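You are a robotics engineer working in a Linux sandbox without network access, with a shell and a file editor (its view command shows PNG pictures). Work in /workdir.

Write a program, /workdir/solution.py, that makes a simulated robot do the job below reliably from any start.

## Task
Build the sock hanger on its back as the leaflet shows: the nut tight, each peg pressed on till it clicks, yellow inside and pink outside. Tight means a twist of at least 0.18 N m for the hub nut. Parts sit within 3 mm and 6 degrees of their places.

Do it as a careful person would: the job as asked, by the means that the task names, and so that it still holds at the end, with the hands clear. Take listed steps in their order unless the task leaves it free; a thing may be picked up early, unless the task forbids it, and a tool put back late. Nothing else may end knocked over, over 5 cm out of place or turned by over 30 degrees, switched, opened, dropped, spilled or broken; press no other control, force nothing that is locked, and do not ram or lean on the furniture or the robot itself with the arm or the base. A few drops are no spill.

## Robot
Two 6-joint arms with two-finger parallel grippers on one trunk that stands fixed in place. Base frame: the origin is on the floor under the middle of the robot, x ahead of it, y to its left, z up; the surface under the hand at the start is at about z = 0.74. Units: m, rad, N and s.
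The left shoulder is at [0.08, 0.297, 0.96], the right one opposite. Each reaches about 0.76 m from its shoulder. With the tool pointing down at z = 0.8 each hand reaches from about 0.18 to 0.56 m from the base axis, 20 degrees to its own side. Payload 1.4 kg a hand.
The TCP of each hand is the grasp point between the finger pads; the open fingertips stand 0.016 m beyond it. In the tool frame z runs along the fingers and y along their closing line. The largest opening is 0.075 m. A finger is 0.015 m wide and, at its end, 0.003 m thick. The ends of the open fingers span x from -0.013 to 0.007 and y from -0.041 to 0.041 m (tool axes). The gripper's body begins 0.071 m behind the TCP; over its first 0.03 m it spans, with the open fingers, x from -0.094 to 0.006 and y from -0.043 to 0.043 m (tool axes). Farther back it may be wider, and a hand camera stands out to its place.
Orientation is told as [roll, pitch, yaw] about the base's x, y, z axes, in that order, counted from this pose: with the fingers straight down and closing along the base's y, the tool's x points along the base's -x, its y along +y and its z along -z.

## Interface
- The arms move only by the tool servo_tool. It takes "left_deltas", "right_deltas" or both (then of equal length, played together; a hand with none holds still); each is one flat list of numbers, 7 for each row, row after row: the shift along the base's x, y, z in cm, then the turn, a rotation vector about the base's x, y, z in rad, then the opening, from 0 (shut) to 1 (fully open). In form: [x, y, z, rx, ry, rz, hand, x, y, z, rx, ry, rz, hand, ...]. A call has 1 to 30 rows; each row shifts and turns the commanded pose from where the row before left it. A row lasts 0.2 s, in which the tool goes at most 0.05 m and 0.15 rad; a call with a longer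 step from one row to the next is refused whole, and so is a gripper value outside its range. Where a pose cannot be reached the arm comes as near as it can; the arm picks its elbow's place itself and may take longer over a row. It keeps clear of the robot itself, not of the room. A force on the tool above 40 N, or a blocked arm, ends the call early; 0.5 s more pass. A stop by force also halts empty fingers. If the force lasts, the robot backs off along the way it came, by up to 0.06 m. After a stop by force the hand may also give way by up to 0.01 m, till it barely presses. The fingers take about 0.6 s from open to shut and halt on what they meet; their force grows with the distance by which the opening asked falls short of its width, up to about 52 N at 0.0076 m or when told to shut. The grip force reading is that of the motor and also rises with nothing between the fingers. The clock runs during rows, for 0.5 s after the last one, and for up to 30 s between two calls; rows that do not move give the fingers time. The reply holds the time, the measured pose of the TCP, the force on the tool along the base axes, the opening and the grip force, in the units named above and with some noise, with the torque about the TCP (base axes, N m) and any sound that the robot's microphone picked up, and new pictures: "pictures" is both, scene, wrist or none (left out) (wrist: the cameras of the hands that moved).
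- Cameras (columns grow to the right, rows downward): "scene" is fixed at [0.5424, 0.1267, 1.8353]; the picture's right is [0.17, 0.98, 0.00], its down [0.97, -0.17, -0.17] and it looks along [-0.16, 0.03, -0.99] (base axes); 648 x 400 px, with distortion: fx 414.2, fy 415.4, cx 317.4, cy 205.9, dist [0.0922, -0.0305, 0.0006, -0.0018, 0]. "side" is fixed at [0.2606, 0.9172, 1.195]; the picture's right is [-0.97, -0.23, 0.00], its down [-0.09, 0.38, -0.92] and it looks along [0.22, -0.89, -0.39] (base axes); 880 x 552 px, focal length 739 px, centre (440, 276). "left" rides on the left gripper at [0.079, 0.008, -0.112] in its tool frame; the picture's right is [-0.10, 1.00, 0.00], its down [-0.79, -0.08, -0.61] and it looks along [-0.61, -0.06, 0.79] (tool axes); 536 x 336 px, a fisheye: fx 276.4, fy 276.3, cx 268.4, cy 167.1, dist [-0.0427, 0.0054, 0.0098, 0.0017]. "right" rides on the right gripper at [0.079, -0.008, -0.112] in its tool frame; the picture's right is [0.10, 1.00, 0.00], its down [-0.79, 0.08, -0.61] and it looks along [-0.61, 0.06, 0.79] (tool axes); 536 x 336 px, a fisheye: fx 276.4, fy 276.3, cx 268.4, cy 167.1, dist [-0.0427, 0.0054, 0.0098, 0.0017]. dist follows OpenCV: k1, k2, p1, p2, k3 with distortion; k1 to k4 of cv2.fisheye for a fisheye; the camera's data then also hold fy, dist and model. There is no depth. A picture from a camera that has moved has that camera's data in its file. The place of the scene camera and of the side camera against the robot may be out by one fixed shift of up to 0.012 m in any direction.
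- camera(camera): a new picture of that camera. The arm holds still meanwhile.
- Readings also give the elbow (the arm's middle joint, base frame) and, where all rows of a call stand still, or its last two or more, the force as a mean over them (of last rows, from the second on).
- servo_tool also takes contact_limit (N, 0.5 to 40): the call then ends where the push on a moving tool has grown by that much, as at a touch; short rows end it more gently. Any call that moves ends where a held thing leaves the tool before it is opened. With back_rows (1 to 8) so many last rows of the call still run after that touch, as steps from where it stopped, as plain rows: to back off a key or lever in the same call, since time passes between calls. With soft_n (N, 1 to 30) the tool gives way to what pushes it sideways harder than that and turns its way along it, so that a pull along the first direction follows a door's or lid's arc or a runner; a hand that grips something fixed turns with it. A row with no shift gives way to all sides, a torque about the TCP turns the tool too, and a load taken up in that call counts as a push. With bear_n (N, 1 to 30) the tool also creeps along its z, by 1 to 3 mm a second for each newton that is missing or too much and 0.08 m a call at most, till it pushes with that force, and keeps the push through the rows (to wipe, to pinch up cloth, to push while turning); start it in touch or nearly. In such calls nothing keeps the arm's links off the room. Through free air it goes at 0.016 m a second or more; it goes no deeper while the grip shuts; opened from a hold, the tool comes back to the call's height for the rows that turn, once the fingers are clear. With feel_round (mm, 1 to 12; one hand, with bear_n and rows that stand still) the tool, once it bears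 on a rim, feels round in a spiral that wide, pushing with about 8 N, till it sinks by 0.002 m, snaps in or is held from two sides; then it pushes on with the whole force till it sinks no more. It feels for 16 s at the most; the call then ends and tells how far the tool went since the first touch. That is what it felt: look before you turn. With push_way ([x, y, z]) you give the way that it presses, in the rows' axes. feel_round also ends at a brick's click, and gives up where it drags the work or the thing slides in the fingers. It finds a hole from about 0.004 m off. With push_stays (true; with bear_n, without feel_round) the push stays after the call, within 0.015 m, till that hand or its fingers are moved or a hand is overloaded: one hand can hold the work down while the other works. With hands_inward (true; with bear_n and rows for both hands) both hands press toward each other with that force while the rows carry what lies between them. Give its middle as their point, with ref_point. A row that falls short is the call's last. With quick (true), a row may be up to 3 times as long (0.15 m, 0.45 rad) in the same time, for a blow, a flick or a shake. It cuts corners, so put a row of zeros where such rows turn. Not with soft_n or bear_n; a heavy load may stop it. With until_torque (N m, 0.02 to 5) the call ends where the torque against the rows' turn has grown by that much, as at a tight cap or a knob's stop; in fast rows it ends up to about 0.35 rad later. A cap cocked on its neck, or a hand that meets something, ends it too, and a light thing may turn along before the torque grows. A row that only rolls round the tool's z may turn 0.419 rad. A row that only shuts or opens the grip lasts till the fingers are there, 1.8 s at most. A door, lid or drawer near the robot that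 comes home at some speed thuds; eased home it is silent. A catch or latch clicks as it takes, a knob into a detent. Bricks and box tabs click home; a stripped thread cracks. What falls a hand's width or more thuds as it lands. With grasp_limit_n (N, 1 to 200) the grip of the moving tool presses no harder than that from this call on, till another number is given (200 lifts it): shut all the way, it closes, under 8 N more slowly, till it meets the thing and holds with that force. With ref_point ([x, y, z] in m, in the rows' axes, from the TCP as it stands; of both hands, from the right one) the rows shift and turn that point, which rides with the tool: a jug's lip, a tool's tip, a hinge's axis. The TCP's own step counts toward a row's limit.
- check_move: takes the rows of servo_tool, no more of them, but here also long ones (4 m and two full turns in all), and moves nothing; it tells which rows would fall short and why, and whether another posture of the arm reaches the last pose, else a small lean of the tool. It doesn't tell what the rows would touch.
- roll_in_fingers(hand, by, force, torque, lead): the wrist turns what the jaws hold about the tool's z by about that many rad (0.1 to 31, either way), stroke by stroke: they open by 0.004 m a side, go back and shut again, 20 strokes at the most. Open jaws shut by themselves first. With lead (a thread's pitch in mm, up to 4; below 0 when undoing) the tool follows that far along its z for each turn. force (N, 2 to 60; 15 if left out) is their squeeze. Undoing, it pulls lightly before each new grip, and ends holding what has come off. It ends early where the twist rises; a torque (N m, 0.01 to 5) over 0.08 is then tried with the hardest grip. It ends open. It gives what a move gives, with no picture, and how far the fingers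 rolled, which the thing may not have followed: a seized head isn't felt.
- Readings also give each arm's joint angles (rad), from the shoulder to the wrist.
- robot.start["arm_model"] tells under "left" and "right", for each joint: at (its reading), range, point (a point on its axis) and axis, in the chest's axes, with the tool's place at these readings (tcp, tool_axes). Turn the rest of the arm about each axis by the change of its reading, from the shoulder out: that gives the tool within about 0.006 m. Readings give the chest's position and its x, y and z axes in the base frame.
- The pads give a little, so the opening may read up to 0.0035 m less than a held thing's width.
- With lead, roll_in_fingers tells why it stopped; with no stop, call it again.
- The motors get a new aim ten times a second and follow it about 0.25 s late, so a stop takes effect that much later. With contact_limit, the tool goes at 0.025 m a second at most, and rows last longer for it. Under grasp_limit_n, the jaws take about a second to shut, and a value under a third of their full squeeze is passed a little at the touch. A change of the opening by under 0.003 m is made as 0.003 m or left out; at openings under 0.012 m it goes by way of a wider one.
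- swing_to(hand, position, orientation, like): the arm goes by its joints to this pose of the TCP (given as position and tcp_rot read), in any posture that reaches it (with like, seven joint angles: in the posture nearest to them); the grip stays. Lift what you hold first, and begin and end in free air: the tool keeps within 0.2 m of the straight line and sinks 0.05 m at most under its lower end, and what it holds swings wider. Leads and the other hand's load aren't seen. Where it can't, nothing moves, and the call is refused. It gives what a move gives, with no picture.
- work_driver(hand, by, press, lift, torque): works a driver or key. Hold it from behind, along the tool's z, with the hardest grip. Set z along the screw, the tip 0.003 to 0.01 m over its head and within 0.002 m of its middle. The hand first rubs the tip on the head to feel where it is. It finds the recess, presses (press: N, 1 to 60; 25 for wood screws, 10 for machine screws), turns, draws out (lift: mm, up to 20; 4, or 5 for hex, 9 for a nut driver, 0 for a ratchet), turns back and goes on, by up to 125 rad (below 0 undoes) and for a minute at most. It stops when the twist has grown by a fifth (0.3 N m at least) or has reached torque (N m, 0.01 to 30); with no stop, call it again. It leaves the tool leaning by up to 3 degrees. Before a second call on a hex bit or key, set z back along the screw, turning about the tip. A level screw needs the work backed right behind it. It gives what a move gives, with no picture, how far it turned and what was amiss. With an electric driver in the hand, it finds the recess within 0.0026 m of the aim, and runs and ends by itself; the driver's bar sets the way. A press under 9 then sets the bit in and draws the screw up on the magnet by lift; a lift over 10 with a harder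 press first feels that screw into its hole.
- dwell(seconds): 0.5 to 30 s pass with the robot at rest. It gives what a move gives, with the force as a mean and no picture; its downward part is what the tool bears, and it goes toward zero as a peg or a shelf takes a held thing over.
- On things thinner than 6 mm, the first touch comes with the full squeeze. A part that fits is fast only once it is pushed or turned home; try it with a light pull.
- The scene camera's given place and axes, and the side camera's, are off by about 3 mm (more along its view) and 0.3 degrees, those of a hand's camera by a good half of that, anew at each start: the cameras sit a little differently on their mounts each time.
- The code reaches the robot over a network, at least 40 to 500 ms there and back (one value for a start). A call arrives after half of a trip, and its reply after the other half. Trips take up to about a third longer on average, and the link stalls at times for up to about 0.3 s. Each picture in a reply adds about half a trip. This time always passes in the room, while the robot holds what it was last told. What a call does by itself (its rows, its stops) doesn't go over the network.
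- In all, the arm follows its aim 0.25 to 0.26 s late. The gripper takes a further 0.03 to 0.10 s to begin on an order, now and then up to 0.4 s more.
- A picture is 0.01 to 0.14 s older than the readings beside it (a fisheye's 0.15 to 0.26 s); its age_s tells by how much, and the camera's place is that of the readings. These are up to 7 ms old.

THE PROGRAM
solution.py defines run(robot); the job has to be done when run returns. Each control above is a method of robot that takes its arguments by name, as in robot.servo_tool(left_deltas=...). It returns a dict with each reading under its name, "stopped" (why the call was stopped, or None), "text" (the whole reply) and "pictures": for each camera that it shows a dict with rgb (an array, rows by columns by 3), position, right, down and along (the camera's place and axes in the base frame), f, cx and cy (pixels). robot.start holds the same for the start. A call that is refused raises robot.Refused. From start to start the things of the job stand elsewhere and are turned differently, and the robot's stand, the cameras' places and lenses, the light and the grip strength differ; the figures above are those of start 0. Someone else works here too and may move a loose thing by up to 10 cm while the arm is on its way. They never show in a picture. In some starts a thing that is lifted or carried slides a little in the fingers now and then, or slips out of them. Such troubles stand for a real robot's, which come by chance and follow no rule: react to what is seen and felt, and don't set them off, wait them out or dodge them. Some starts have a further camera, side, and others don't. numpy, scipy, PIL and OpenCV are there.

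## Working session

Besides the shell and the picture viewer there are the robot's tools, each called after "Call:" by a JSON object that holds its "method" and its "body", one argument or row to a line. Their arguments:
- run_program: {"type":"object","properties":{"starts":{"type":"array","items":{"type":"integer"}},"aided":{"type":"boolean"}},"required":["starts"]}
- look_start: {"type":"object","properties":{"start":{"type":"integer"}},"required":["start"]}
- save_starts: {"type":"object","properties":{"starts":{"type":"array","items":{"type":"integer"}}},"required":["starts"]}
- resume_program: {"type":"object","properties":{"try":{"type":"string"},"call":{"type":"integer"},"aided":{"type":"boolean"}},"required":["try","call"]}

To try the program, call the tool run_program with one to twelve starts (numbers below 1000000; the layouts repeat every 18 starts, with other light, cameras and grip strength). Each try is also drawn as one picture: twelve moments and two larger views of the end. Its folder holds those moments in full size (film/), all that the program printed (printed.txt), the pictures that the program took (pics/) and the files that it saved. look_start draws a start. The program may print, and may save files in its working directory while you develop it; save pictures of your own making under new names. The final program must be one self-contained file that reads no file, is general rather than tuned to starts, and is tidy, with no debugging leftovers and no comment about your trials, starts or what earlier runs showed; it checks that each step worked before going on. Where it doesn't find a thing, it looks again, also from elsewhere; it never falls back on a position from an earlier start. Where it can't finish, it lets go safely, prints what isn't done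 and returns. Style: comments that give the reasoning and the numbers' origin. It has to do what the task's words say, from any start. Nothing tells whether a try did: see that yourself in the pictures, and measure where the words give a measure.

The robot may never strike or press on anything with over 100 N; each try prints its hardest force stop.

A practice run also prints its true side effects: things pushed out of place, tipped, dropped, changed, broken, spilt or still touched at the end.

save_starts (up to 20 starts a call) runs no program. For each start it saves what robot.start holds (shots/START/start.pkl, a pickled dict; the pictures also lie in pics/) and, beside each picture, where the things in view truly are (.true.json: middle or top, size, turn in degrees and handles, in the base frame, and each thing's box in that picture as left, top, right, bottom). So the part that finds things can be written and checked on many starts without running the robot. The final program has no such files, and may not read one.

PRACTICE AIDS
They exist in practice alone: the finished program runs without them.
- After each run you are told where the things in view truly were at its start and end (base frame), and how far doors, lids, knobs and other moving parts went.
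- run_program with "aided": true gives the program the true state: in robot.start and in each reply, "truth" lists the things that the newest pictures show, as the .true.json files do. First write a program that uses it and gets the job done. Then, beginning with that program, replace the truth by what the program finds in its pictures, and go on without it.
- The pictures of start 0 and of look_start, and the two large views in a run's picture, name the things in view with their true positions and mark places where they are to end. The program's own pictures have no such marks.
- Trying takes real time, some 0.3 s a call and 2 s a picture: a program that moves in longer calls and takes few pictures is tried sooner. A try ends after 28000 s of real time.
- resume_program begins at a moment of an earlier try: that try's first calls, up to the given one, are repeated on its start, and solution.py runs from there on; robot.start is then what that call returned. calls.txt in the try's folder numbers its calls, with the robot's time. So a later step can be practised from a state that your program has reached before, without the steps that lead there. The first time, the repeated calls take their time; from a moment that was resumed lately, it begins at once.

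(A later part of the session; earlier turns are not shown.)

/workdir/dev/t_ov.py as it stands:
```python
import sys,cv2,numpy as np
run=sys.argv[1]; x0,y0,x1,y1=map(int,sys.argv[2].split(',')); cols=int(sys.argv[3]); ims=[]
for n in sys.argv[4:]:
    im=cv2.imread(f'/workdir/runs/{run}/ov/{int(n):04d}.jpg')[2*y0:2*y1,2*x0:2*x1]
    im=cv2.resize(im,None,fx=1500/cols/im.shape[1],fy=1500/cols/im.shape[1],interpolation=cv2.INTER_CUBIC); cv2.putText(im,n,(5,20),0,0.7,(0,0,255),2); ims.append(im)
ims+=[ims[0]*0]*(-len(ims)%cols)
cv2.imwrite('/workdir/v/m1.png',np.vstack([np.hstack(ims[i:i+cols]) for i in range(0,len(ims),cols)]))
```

```bash
cd /workdir/dev; grep -v "  see\|inhand" ../runs/033_start129/trace.txt | head -12 | cut -c1-190; echo; grep -v "  see\|inhand" ../runs/034_start126/trace.txt | head -5 | cut -c1-190;  grep -B14 -A60 "pink peg slipped" ../runs/034_start126/trace.txt | cut -c1-250; tail -30 ../runs/034_start126/trace.txt | cut -c1-200
```

```text
[149 t380] look_at [0.32 0.26 0.76] 0.21
[151 t385] take yellow peg left cost 0.6 at [325.84 289.48 747.06] yaw 88 tilt 1 lean 9 w 11 to [289.17 187.77 747.  ] yaw -73 tilt 0
[162 t407] put_down yellow peg [289.17 187.77 747.  ] yaw -73 tilt 0
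[168 t424] take white arm left cost 1.5 at [258.93 264.46 746.95] yaw -5 tilt 0 lean 9 w 13 to [372.31  42.03 746.96] yaw 46 tilt 0
[185 t456] PRESS arm 6 [-0.14  0.08 13.88]  -> [1.01 1.19 0.1 ] rot [ 0.18 -0.22 -0.1 ] depth 9.4 f 4.4 {}
[186 t459] PRESS arm 6 [1.01 1.19 0.1 ]  -> [ 1.28  1.16 -0.29] rot [ 0.19 -0.22 -0.1 ] depth 9.3 f 7.6 {}
[190 t464] take teal hook right cost 1.1 at [ 399.81 -168.94  746.92] yaw 17 tilt 0 lean 9 w 13 to [381.37  23.21 746.91] yaw 2 tilt 0
[209 t502] PRESS hook 6 [-0.3  -0.21 12.25]  -> [ 0.08 -0.   -0.  ] rot [ 0.18 -0.09 -0.09] depth 9.6 f 4.2 {}
[210 t505] PRESS hook 6 [ 0.08 -0.   -0.  ]  -> [-0.21  0.18 -0.2 ] rot [ 0.18 -0.09 -0.08] depth 9.2 f 8.1 {}
[214 t511] look_at [0.46 0.22 0.75] 0.21
[217 t523] take white disc left cost 1.1 at [460.08 218.36 746.97] yaw 0 tilt 0 lean 9 w 29 to [354.42  22.1  763.45] yaw 162 tilt 0
[232 t558] PRESS disc 6 [ 0.37  0.14 24.69]  -> [ 0.82  1.04 -1.  ] rot [ 0.57 -0.26 -0.22] depth 22.4 f 3.2 {}

[126 t250] look_at [ 0.56 -0.16  0.76] 0.21
[129 t262] take teal hook right cost 8.5 at [ 544.93 -204.09  746.97] yaw 73 tilt 0 lean 34 w 12 to [452.12 181.46 747.  ] yaw -163 tilt 0
[137 t274] put_down teal hook [452.12 181.46 747.  ] yaw -163 tilt 0
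[143 t289] take white arm left cost 1.5 at [ 361.35 -125.97  746.93] yaw 0 tilt 0 lean 26 w 13 to [465.19  -4.65 746.98] yaw -44 tilt 0
[166 t331] PRESS arm 6 [-0.26 -0.39 13.78]  -> [ 0.4  -0.18  9.17] rot [ 0.03 -0.13 -0.16] depth 0.1 f 6.5 {}
[717 t1272]    gauge [-0.39 -0.02  0.86] left -0.0
[720 t1275]   see left 0.2s ppeg*:0.5/0.73 ypeg:0.2/0.90 warm:0.3/0.71 warm:0.6/0.73 warm:0.4/0.59 ypeg:0.5/0.86 thook:0.1/0.71 rnut:0.2/0.92 missing 16 []
[720 t1275]     inhand [ 5.08 -0.81 53.68] err None carrier err None REL None
[723 t1280] PRESS peg 6 [-0.33 -0.14 10.99]  -> [-0.58  0.05  5.08] rot [ 0.17 -0.11 -0.01] depth 2.0 f 5.3 {}
[724 t1283] PRESS peg 19 [-0.58  0.05  5.08]  -> [-1.06  0.44 -2.27] rot [ 0.16  0.13 -0.01] depth 7.6 f 16.9 {'heard': 'snap'}
[729 t1289]   see left 0.4s ppeg:1.0/0.76 ypeg:0.9/0.87 warm:0.5/0.59 thub:0.6/0.56 wdisc:0.8/0.78 warm:0.3/0.81 warm:0.3/0.76 thook:0.5/0.74 warm:0.2/0.82 rnut:1.0/0.78 missing 16 []
[729 t1289] take pink peg right cost 0.7 at [ 422.33 -246.3   748.34] yaw 90 tilt 0 lean 0 w 11 to [ 364.52 -236.38  747.  ] yaw 3 tilt 0
[732 t1301]   see right 0.2s ppeg:1.0/0.90 warm:0.5/0.75 ypeg:0.2/0.95 thub:0.1/0.89 missing 16 []
[736 t1306]   see right 0.4s ppeg:1.0/0.83 ppeg:0.6/0.83 warm:0.2/0.64 missing 16 []
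[740 t1311] put_down pink peg [ 364.52 -236.38  747.  ] yaw 3 tilt 0
[746 t1324]   see right 0.3s ppeg:1.0/0.46 ypeg:1.0/0.88 ppeg:1.0/0.75 warm:0.7/0.65 warm:0.1/0.75 thub:0.5/0.47 wdisc:0.5/0.82 thook:0.1/0.87 warm:0.6/0.59 rnut:1.0/0.93 ypeg:0.7/0.96 missing 16 []
[746 t1324] take pink peg right cost 0.3 at [ 365.87 -234.92  747.  ] yaw 4 tilt 0 lean 9 w 11 to [348.35 -97.74 762.71] yaw 45 tilt 0
[748 t1327]   see right 0.4s ppeg:1.0/0.35 ypeg:1.0/0.93 warm:0.7/0.68 ppeg:1.0/0.84 thub:0.5/0.60 warm:0.2/0.62 wdisc:0.6/0.65 ypeg:0.8/0.94 thook:0.2/0.76 warm:0.6/0.63 rnut:1.0/0.86 missing 16 []
[752 t1332]   see right 0.5s ppeg:1.0/0.40 ypeg:1.0/0.92 warm:0.7/0.70 thub:0.4/0.62 warm:0.4/0.66 wdisc:0.6/0.68 ypeg:0.3/0.86 thook:0.5/0.61 rnut:1.0/0.79 warm:0.4/0.61 ypeg:0.5/0.94 missing 16 []
[756 t1338] MISHAP the pink peg slipped out
[758 t1340] look_at [0.45 0.01 0.77] 0.3
[761 t1345]   see right 0.8s ypeg:1.0/0.86 ypeg:1.0/0.84 thub:0.7/0.79 wdisc:0.9/0.81 warm:0.6/0.64 warm:0.6/0.77 thook:0.8/0.72 ypeg:0.7/0.91 ypeg:1.0/0.83 ppeg:1.0/0.87 ppeg:0.7/0.37 rnut:1.0/0.89 warm:0.5/0.75 warm:0.3/0.76 ppeg:0.8/0.80 missing 1
[761 t1345] look_at [ 0.37 -0.23  0.78] 0.21
[763 t1349]   see right 0.4s ppeg:1.0/0.33 ypeg:1.0/0.93 warm:0.7/0.70 ppeg:1.0/0.84 thub:0.5/0.56 warm:0.3/0.67 ypeg:0.2/0.86 wdisc:0.7/0.69 thook:0.7/0.80 rnut:1.0/0.92 warm:0.5/0.60 ypeg:0.5/0.96 missing 16 []
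[763 t1349] look_at [ 0.37 -0.23  0.78] 0.21
[765 t1352]   see right 0.4s ppeg:1.0/0.79 ppeg:1.0/0.86 warm:0.5/0.74 ypeg:0.2/0.95 warm:0.7/0.59 ypeg:0.7/0.87 ypeg:0.5/0.91 missing 16 []
[765 t1352] take pink peg right cost 0.3 at [ 368.43 -233.94  747.01] yaw 180 tilt 0 lean 9 w 11 to [348.5  -97.74 762.75] yaw -134 tilt 0
[767 t1356]   see right 0.3s ppeg:1.0/0.51 ypeg:1.0/0.88 warm:0.7/0.70 ppeg:1.0/0.86 thub:0.5/0.58 warm:0.2/0.75 wdisc:0.7/0.66 thook:0.5/0.75 rnut:1.0/0.85 warm:0.5/0.65 ypeg:0.5/0.95 missing 16 []
[770 t1360]   see right 0.4s ppeg:1.0/0.51 ypeg:1.0/0.76 warm:0.7/0.65 thub:0.4/0.65 warm:0.5/0.68 wdisc:0.6/0.66 ypeg:0.4/0.87 thook:0.6/0.63 rnut:1.0/0.80 warm:0.4/0.63 ypeg:0.2/0.96 missing 16 []
[776 t1369]   see right 0.3s ppeg*:0.5/0.69 ypeg:1.0/0.89 thub:0.5/0.67 ppeg:1.0/0.83 wdisc:0.6/0.78 ypeg:1.0/0.87 warm:0.8/0.70 ypeg:1.0/0.89 warm:0.7/0.72 thook:0.8/0.76 ppeg:1.0/0.75 rnut:0.2/0.89 warm:0.4/0.63 missing 16 []
[776 t1369]     inhand [ 6.    0.6  54.71] err None carrier err None REL None
[779 t1373]   see right 0.2s ppeg*:0.5/0.55 ypeg:0.2/0.87 warm:0.3/0.63 ppeg:1.0/0.77 warm:0.6/0.56 warm:0.3/0.54 ypeg:0.6/0.82 thook:0.1/0.79 ppeg:0.6/0.79 rnut:0.3/0.91 missing 16 []
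[779 t1373]     inhand [ 6.07  0.56 54.7 ] err None carrier err None REL None
[781 t1377] PRESS peg 6 [-0.37 -4.33 11.94]  -> [ 0.06 -4.32  9.33] rot [ 0.01 -0.04  0.13] depth -2.5 f 6.9 {}
[781 t1377]    gauge [-1.09  0.02  2.48] left -0.0
[785 t1381]   see right 0.3s ppeg*:0.5/0.57 ypeg:0.2/0.86 warm:0.3/0.70 ppeg:1.0/0.78 warm:0.6/0.62 warm:0.3/0.63 ypeg:0.6/0.81 thook:0.1/0.75 ppeg:0.6/0.77 rnut:0.4/0.94 missing 16 []
[785 t1381]     inhand [ 5.05  0.63 57.09] err None carrier err None REL None
[788 t1386] PRESS peg 6 [ 0.28  0.11 11.93]  -> [ 0.26 -0.06  7.03] rot [-0.06  0.11 -0.02] depth -0.0 f 6.0 {}
[788 t1386]    gauge [-0.01  0.    0.03] left -0.0
[791 t1388]   see right 0.2s ppeg*:0.5/0.63 ypeg:0.2/0.82 warm:0.3/0.67 ppeg:1.0/0.79 warm:0.6/0.60 warm:0.3/0.62 ypeg:0.6/0.88 ppeg:0.6/0.76 rnut:0.4/0.83 missing 16 []
[791 t1388]     inhand [ 4.94  0.57 57.04] err None carrier err None REL None
[794 t1393] PRESS peg 6 [ 0.11 -0.18 12.61]  -> [ 0.87 -0.18  6.72] rot [0.01 0.15 0.1 ] depth 0.3 f 6.1 {}
[794 t1393]    gauge [ 0.11 -0.   -0.25] left 0.0
[797 t1396]   see right 0.3s ppeg*:0.5/0.52 ypeg:0.2/0.89 warm:0.3/0.65 ppeg:1.0/0.77 warm:0.6/0.59 warm:0.3/0.59 ypeg:0.6/0.86 thook:0.1/0.70 ppeg:0.6/0.75 rnut:0.3/0.86 missing 16 []
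[797 t1396]     inhand [ 5.06  0.53 56.72] err None carrier err None REL None
[801 t1402] PRESS peg 6 [-0.78  0.01 11.08]  -> [-1.09  0.11  5.2 ] rot [-0.08  0.02 -0.02] depth 2.0 f 5.0 {}
[802 t1405] PRESS peg 19 [-1.09  0.11  5.2 ]  -> [-0.51  0.04 -2.22] rot [-0.06 -0.22 -0.01] depth 7.6 f 16.7 {'heard': 'snap'}
[807 t1410]   see right 0.4s ppeg:1.0/0.55 ypeg:0.9/0.84 warm:0.5/0.52 ppeg:1.0/0.75 thub:0.6/0.50 wdisc:0.8/0.82 warm:0.3/0.63 warm:0.3/0.48 ypeg:0.1/0.97 thook:0.5/0.86 warm:0.3/0.57 ypeg:0.2/0.88 rnut:1.0/0.86 missing 16 []
[807 t1410] take pink peg left cost 0.8 at [480.89 385.8  747.07] yaw 87 tilt 1 lean 17 w 14 to [561.57 118.01 762.96] yaw 45 tilt 0
[810 t1420]   see left 0.1s ppeg:1.0/0.78 warm:0.8/0.77 ypeg:1.0/0.85 missing 16 []
[813 t1424]   see left 0.1s ppeg:1.0/0.75 ypeg:0.8/0.82 warm:0.6/0.69 missing 16 []
[818 t1431]   see left 0.3s ppeg*:0.6/0.76 ypeg:1.0/0.85 warm:0.8/0.91 thub:0.5/0.53 thook:0.8/0.63 wdisc:0.8/0.74 warm:0.7/0.79 ypeg:1.0/0.78 warm:0.6/0.80 ypeg:1.0/0.85 rnut:1.0/0.84 warm:0.3/0.83 ypeg:0.4/0.86 ppeg:0.5/0.70 missing 16 []
[818 t1431]     inhand [11.91 -0.42 54.15] err None carrier err None REL None
[821 t1435]   see left 0.3s ppeg*:0.6/0.74 ypeg:1.0/0.81 warm:0.8/0.90 thub:0.5/0.54 thook:0.6/0.62 wdisc:0.7/0.73 warm:0.7/0.71 ypeg:1.0/0.83 ypeg:0.8/0.83 warm:0.5/0.83 rnut:1.0/0.79 ppeg:1.0/0.80 warm:0.3/0.84 ypeg:0.2/0.87 ppeg:0.2/0.76 missing 1
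[821 t1435]     inhand [11.93 -0.45 54.01] err None carrier err None REL None
[830 t1445] PRESS peg 6 [ 4.21  0.25 11.63]  -> [4.48 0.47 8.24] rot [ 0.09 -0.15 -0.15] depth -1.3 f 6.6 {}
[830 t1445]    gauge [-0.53 -0.02  1.28] left -0.1
[835 t1450]   see left 0.4s ppeg*:0.6/0.73 ypeg:1.0/0.82 warm:0.7/0.90 thub:0.5/0.52 thook:0.6/0.63 wdisc:0.8/0.71 warm:0.7/0.73 ypeg:1.0/0.82 ypeg:0.8/0.87 warm:0.5/0.85 rnut:1.0/0.78 ppeg:1.0/0.81 warm:0.3/0.82 ypeg:0.2/0.97 ppeg:0.2/0.78 missing 1
[835 t1450]     inhand [11.58 -0.5  54.81] err None carrier err None REL None
[838 t1455] PRESS peg 6 [ 0.34  0.35 10.45]  -> [ 1.39 -0.46  6.95] rot [-0.27 -0.34  0.13] depth -0.0 f 6.5 {}
[838 t1455]    gauge [-0.01 -0.    0.03] left -0.0
[841 t1457]   see left 0.4s ppeg*:0.6/0.73 ypeg:1.0/0.80 warm:0.7/0.90 thub:0.5/0.58 thook:0.6/0.62 wdisc:0.7/0.72 warm:0.7/0.68 ypeg:1.0/0.78 ypeg:0.9/0.84 warm:0.5/0.84 rnut:1.0/0.83 ppeg:1.0/0.79 warm:0.3/0.85 ypeg:0.2/0.90 ppeg:0.2/0.76 missing 1
[841 t1457]     inhand [11.57 -0.52 54.58] err None carrier err None REL None
[848 t1466] PRESS peg 6 [ 0.26  0.02 11.35]  -> [0.64 0.58 3.82] rot [-0.15 -0.09 -0.01] depth 3.2 f 6.2 {}
[849 t1469] PRESS peg 19 [0.64 0.58 3.82]  -> [ 0.69  0.74 -3.84] rot [-0.45 -0.2   0.02] depth 9.2 f 17.0 {'heard': 'snap'}
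[854 t1474]   see left 0.3s ppeg:1.0/0.66 ypeg:1.0/0.84 warm:0.7/0.92 thub:0.5/0.56 thook:0.6/0.60 wdisc:0.8/0.73 warm:0.5/0.76 ypeg:0.8/0.84 warm:0.6/0.81 ypeg:1.0/0.78 rnut:1.0/0.86 warm:0.3/0.85 ypeg:0.4/0.88 ppeg:0.5/0.67 missing 16 []
[854 t1474] take red nut left cost -9.8 at [455.14  10.61 775.93] yaw -59 tilt 0 lean 17 w 26 to [447.46  18.68 776.11] yaw -150 tilt 0
[856 t1479]   see left 0.3s ypeg:0.8/0.66 thub:0.6/0.78 wdisc:1.0/0.73 ypeg:0.3/0.90 warm:0.6/0.92 thook:0.8/0.70 ypeg:0.2/0.88 warm:0.5/0.83 ypeg:0.4/0.66 ppeg:0.3/0.79 rnut:1.0/0.86 ppeg:1.0/0.92 warm:0.2/0.75 warm:0.2/0.93 ppeg:0.1/0.97 missing 16
[860 t1484]   see left 0.3s ypeg:1.0/0.74 thub:0.6/0.79 wdisc:0.8/0.69 ypeg:0.7/0.71 warm:0.5/0.89 thook:0.7/0.72 ypeg:0.4/0.84 warm:0.4/0.76 ypeg:0.2/0.97 rnut:1.0/0.69 warm:0.4/0.76 ppeg:0.6/0.83 ppeg:1.0/0.91 warm:0.3/0.91 ppeg:0.2/0.99 missing 16
[865 t1490] put_down red nut [447.46  18.68 776.11] yaw -150 tilt 0
[871 t1503]   see left 0.3s ypeg:0.8/0.76 thub:0.7/0.72 wdisc:0.9/0.81 warm:0.5/0.89 ypeg:0.4/0.69 thook:0.8/0.61 warm:0.5/0.86 ppeg:0.1/0.89 rnut:1.0/0.87 ppeg:0.8/0.94 warm:0.2/0.90 warm:0.2/0.95 missing 16 []
[871 t1503] take pink peg right cost 0.4 at [ 482.42 -185.74  747.2 ] yaw 93 tilt 0 lean 9 w 14 to [338.61 -87.14 762.83] yaw 44 tilt 0
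[874 t1514]   see right 0.3s ppeg:1.0/0.79 ypeg:0.4/0.88 thook:0.9/0.66 ypeg:1.0/0.82 warm:0.6/0.73 thub:0.5/0.56 wdisc:0.8/0.61 warm:0.6/0.64 ypeg:1.0/0.93 ppeg:0.9/0.63 rnut:1.0/0.76 warm:0.3/0.71 warm:0.2/0.52 missing 16 []
[881 t1522]   see right 0.3s ppeg:1.0/0.75 thook:0.8/0.63 ypeg:1.0/0.79 ppeg:0.7/0.61 warm:0.7/0.71 wdisc:0.6/0.64 thub:0.4/0.65 warm:0.5/0.70 ppeg:1.0/0.67 rnut:0.8/0.73 ypeg:0.8/0.89 warm:0.3/0.74 ypeg:0.2/0.95 missing 16 []
[886 t1530]   see right 0.3s ppeg*:0.5/0.68 ypeg:1.0/0.87 warm:0.8/0.83 thub:0.5/0.70 thook:0.7/0.68 wdisc:0.9/0.68 warm:0.6/0.71 ypeg:1.0/0.92 warm:0.6/0.83 ypeg:1.0/0.83 ppeg:0.9/0.71 ypeg:0.6/0.89 rnut:1.0/0.78 warm:0.3/0.66 ppeg:0.5/0.75 missing 
[886 t1530]     inhand [ 7.24  1.15 55.24] err None carrier err None REL None
[889 t1533]   see right 0.3s ppeg*:0.5/0.45 ypeg:1.0/0.81 warm:0.7/0.83 thub:0.5/0.68 thook:0.7/0.62 wdisc:0.9/0.60 warm:0.6/0.65 ypeg:1.0/0.93 ppeg:0.6/0.77 rnut:1.0/0.75 warm:0.5/0.86 warm:0.3/0.64 ypeg:0.6/0.94 ypeg:0.3/0.92 missing 16 []
[889 t1533]     inhand [ 7.38  1.06 55.24] err None carrier err None REL None
[891 t1537] PRESS peg 6 [ 4.28  0.19 12.02]  -> [4.65 0.36 7.5 ] rot [-0.4   0.29  0.13] depth -0.6 f 6.5 {}
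[891 t1537]    gauge [-0.23  0.01  0.53] left -0.0
[1097 t1885] look_at [0.41 0.02 0.75] 0.27
[1099 t1889]   see right 0.6s ypeg:1.0/0.87 ypeg:1.0/0.83 ppeg:1.0/0.36 warm:0.7/0.72 warm:0.6/0.73 thub:0.7/0.67 wdisc:1.0/0.66 thook:0.7/0.66 warm:0.2/0.73 warm:0.5/0.84 ypeg:1.0/0.83 ppeg:0.4/0.83 
[1099 t1889] look_at [0.29 0.02 0.75] 0.27
[1101 t1892]   see right 1.1s ppeg:0.6/0.63 ypeg:0.3/0.84 warm:0.7/0.67 ypeg:0.8/0.88 warm:0.6/0.74 thub:0.6/0.63 thook:0.2/0.64 wdisc:0.9/0.68 warm:0.3/0.62 warm:0.6/0.73 ypeg:0.6/0.85 ypeg:0.6/0.95 
[1101 t1892] look_at [ 0.36 -0.1   0.78] 0.21
[1103 t1896]   see right 0.7s ppeg:1.0/0.08 ypeg:0.9/0.95 warm:0.7/0.76 thook:0.8/0.67 thub:0.4/0.45 ypeg:1.0/0.87 warm:0.7/0.71 wdisc:0.5/0.67 ppeg:1.0/0.72 warm:0.6/0.59 ypeg:1.0/0.95 ppeg:0.7/0.82 
[1103 t1896] look_at [ 0.36 -0.1   0.75] 0.27
[1105 t1899]   see right 0.5s ypeg:0.9/0.92 warm:0.7/0.74 thook:0.8/0.65 thub:0.4/0.46 warm:0.7/0.70 ypeg:1.0/0.89 wdisc:0.5/0.78 ppeg:1.0/0.76 warm:0.7/0.60 ypeg:1.0/0.94 ppeg:0.8/0.79 rnut:0.2/0.79 
[1105 t1899] look_at [ 0.41 -0.14  0.75] 0.27
[1107 t1902]   see right 0.5s ypeg:1.0/0.87 warm:0.5/0.46 thook:0.8/0.71 thub:0.6/0.55 wdisc:0.9/0.76 warm:0.5/0.63 ypeg:0.2/0.95 warm:0.7/0.65 ypeg:1.0/0.90 ppeg:1.0/0.80 warm:0.5/0.55 ypeg:1.0/0.90 
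[1107 t1902] look_at [ 0.29 -0.14  0.75] 0.27
[1109 t1906]   see right 0.4s warm:0.4/0.49 thook:0.7/0.74 thub:0.1/0.84 warm:0.7/0.73 ypeg:1.0/0.87 ppeg:1.0/0.75 warm:0.4/0.63 ypeg:0.4/0.88 missing 15 [('peg', 'pink')]
[1109 t1906] look_at [0.41 0.02 0.75] 0.27
[1111 t1910]   see right 0.6s ypeg:1.0/0.90 ypeg:1.0/0.77 ppeg:1.0/0.36 warm:0.7/0.72 warm:0.7/0.74 thub:0.7/0.68 wdisc:1.0/0.66 thook:0.7/0.64 warm:0.2/0.71 warm:0.5/0.82 ypeg:1.0/0.83 ppeg:0.4/0.82 
[1111 t1910] look_at [0.29 0.02 0.75] 0.27
[1113 t1913]   see right 0.9s ppeg:0.7/0.61 ypeg:0.3/0.81 warm:0.7/0.67 ypeg:0.8/0.91 warm:0.6/0.75 thub:0.6/0.60 thook:0.2/0.61 wdisc:0.9/0.69 warm:0.3/0.61 warm:0.6/0.74 ypeg:0.7/0.89 ypeg:0.6/0.90 
[1113 t1913] look_at [ 0.36 -0.1   0.78] 0.21
[1115 t1917]   see right 0.6s ppeg:1.0/0.01 ypeg:1.0/0.83 warm:0.7/0.47 thook:0.8/0.61 thub:0.5/0.39 wdisc:0.8/0.70 warm:0.4/0.73 ypeg:1.0/0.82 warm:0.4/0.64 ppeg:1.0/0.82 warm:0.4/0.60 ypeg:0.4/0.84 
[1115 t1917] look_at [ 0.36 -0.1   0.75] 0.27
[1117 t1921]   see right 0.5s ypeg:1.0/0.89 warm:0.7/0.72 thook:0.8/0.70 thub:0.4/0.48 warm:0.7/0.69 ypeg:1.0/0.90 wdisc:0.6/0.76 ppeg:1.0/0.74 warm:0.7/0.61 ypeg:1.0/0.94 ppeg:0.8/0.80 missing 15 [('
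[1117 t1921] look_at [ 0.41 -0.14  0.75] 0.27
[1119 t1924]   see right 0.5s ypeg:1.0/0.87 warm:0.6/0.49 thook:0.8/0.66 thub:0.6/0.52 wdisc:0.8/0.74 warm:0.5/0.66 warm:0.7/0.65 ypeg:1.0/0.90 ppeg:1.0/0.77 warm:0.5/0.56 ypeg:1.0/0.87 rnut:1.0/0.89 
[1119 t1924] look_at [ 0.29 -0.14  0.75] 0.27
[1121 t1927]   see right 0.3s warm:0.4/0.53 thook:0.7/0.76 thub:0.1/0.88 warm:0.7/0.68 ypeg:1.0/0.88 ppeg:1.0/0.71 warm:0.5/0.59 ypeg:0.4/0.88 missing 15 [('peg', 'pink')]
[1121 t1927] look_at [0.41 0.02 0.75] 0.27
[1123 t1931]   see right 0.5s ypeg:1.0/0.88 ypeg:1.0/0.85 ppeg:1.0/0.35 warm:0.7/0.70 warm:0.6/0.77 thub:0.7/0.68 wdisc:1.0/0.64 thook:0.7/0.64 warm:0.2/0.66 warm:0.5/0.80 ypeg:0.1/0.70 ypeg:1.0/0.81 
[1123 t1931] look_at [0.29 0.02 0.75] 0.27
[1125 t1934]   see right 0.9s ppeg:0.7/0.67 ypeg:0.4/0.83 warm:0.7/0.71 ypeg:0.6/0.88 warm:0.6/0.76 thub:0.5/0.63 thook:0.2/0.66 wdisc:0.8/0.70 warm:0.4/0.62 warm:0.6/0.76 ypeg:0.6/0.83 ypeg:0.6/0.92 
[1125 t1934] look_at [ 0.36 -0.1   0.78] 0.21
[1127 t1939]   see right 0.7s ypeg:1.0/0.91 ppeg:1.0/0.11 warm:0.7/0.85 thook:0.8/0.69 thub:0.6/0.74 wdisc:1.0/0.72 ypeg:1.0/0.91 warm:0.5/0.75 warm:0.5/0.83 ypeg:0.9/0.85 rnut:1.0/0.87 warm:0.2/0.72 
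```

```bash
cd /workdir/dev; grep -B9 -A2 "has not stayed" ../runs/034_start126/trace.txt | cut -c1-200; N=$(grep -B9 "has not stayed" ../runs/034_start126/trace.txt | grep see | sed 's/^\[\([0-9]*\).*/\1/' | tr '\n' ' '); echo $N; python t_ov.py 034_start126 0,0,536,336 2 748 807 $N | head
```

```text
[903 t1554]   see right 0.3s ppeg:1.0/0.44 ypeg:1.0/0.83 warm:0.7/0.87 thub:0.5/0.70 thook:0.5/0.68 wdisc:0.9/0.65 warm:0.4/0.63 ypeg:0.7/0.95 warm:0.6/0.81 ypeg:0.9/0.89 ypeg:0.5/0.90 rnut:1.0/0.81 w
[903 t1554] look_at [0.45 0.02 0.77] 0.3
[905 t1557]   see right 0.3s ypeg:0.9/0.89 ypeg:1.0/0.83 ppeg:0.7/0.44 thub:0.7/0.72 wdisc:1.0/0.72 thook:0.7/0.63 warm:0.6/0.67 warm:0.6/0.82 ypeg:0.6/0.91 ypeg:1.0/0.80 ppeg:0.5/0.74 ppeg:0.3/0.74 r
[905 t1557] look_at [ 0.34 -0.09  0.8 ] 0.25
[907 t1560]   see right 0.3s ppeg:1.0/0.41 ypeg:1.0/0.86 warm:0.6/0.44 thook:0.8/0.66 thub:0.6/0.49 wdisc:0.9/0.79 warm:0.5/0.63 warm:0.3/0.65 ypeg:0.6/0.93 ppeg:0.7/0.76 ypeg:1.0/0.88 rnut:1.0/0.81 m
[907 t1560] look_at [ 0.34 -0.09  0.8 ] 0.25
[909 t1565]   see right 0.3s ppeg:1.0/0.22 ypeg:1.0/0.82 warm:0.7/0.94 ypeg:1.0/0.89 thub:0.6/0.56 thook:0.8/0.74 wdisc:1.0/0.73 warm:0.3/0.72 warm:0.6/0.78 ypeg:1.0/0.79 ppeg:0.9/0.61 warm:0.5/0.81 r
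[909 t1565] look_at [ 0.34 -0.09  0.8 ] 0.25
[911 t1568]   see right 0.3s ppeg:1.0/0.27 ypeg:1.0/0.84 warm:0.6/0.86 thook:0.8/0.72 warm:0.7/0.76 ypeg:1.0/0.89 thub:0.5/0.62 ppeg:1.0/0.77 wdisc:0.8/0.79 warm:0.7/0.65 ypeg:1.0/0.88 ppeg:1.0/0.79 m
[911 t1568] MISHAP the pink peg has not stayed on
[911 t1568] look_at [0.45 0.02 0.77] 0.3
[913 t1571]   see right 0.4s ypeg:0.9/0.88 ypeg:1.0/0.81 ppeg:0.7/0.40 thub:0.6/0.72 wdisc:0.9/0.78 thook:0.7/0.68 warm:0.6/0.67 ypeg:0.6/0.90 warm:0.6/0.83 ypeg:1.0/0.85 ppeg:0.6/0.73 ppeg:0.3/0.74 r
903 905 907 909 911
```

View /workdir/v/m1.png

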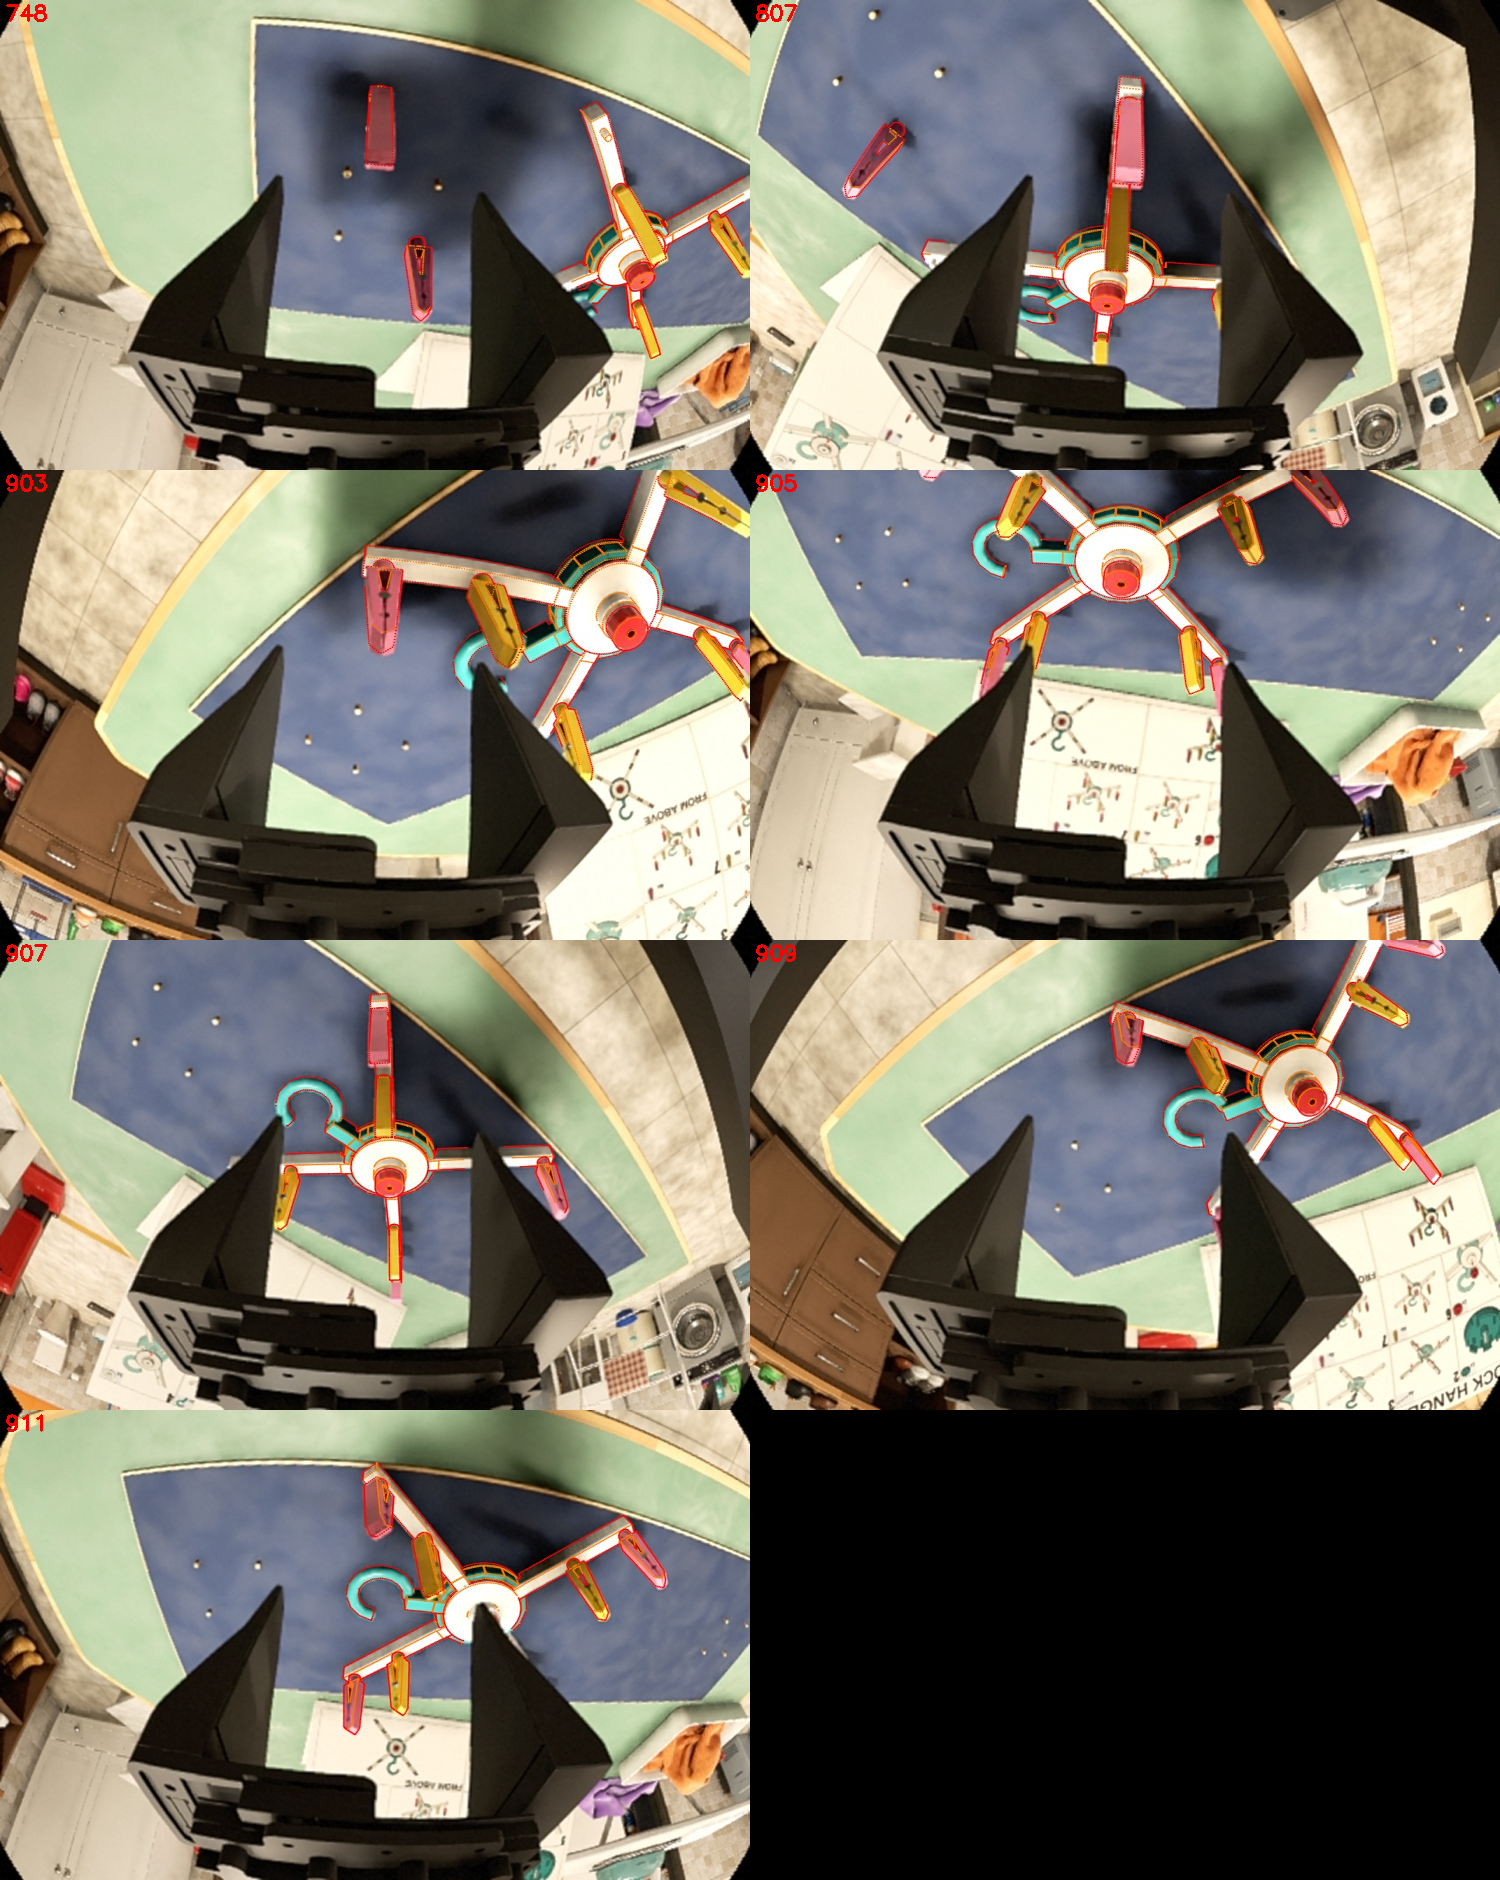

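```bash
cd /workdir; cat /tmp/mc_a.txt | grep -v "OK  " | head -30; wc -l /tmp/mc_a.txt; wc -l src/*.py; ps aux | grep mc.py | head
```

```text
218 FAIL red nut [541. 359. 747.] yaw -1 tilt 0 -> [567. 399. 747.] yaw -9 tilt 0 | sim 277 calls 141 cpu 123 {'look': 49, 'take': 9, 'mount': 6, 'aside hook+': 1, 'aside disc+': 1, 'aside nut+': 10} {'the red nut is out of reach.': 10}
276 FAIL red nut [534. 418. 747.] yaw -3 tilt 0 -> [567. 459. 747.] yaw -4 tilt 0 | sim 244 calls 121 cpu 189 {'look': 43, 'take': 7, 'mount': 6, 'aside nut+': 10} {'the red nut is out of reach.': 10}
366 FAIL red nut [540. 434. 747.] yaw -3 tilt 0 -> [570. 399. 747.] yaw -8 tilt 0 | sim 242 calls 122 cpu 191 {'look': 43, 'take': 7, 'mount': 6, 'aside nut+': 10} {'the red nut is out of reach.': 10}
201 /tmp/mc_a.txt
   167 src/a_geometry.py
   184 src/b_models.py
   259 src/c_vision.py
   227 src/d_state.py
   440 src/e_world.py
   216 src/f_plan.py
   235 src/g_skills.py
   543 src/h_job.py
  2271 total
agent    10478  0.0  0.0   4320  2680 ?        S    15:30   0:00 grep mc.py
```

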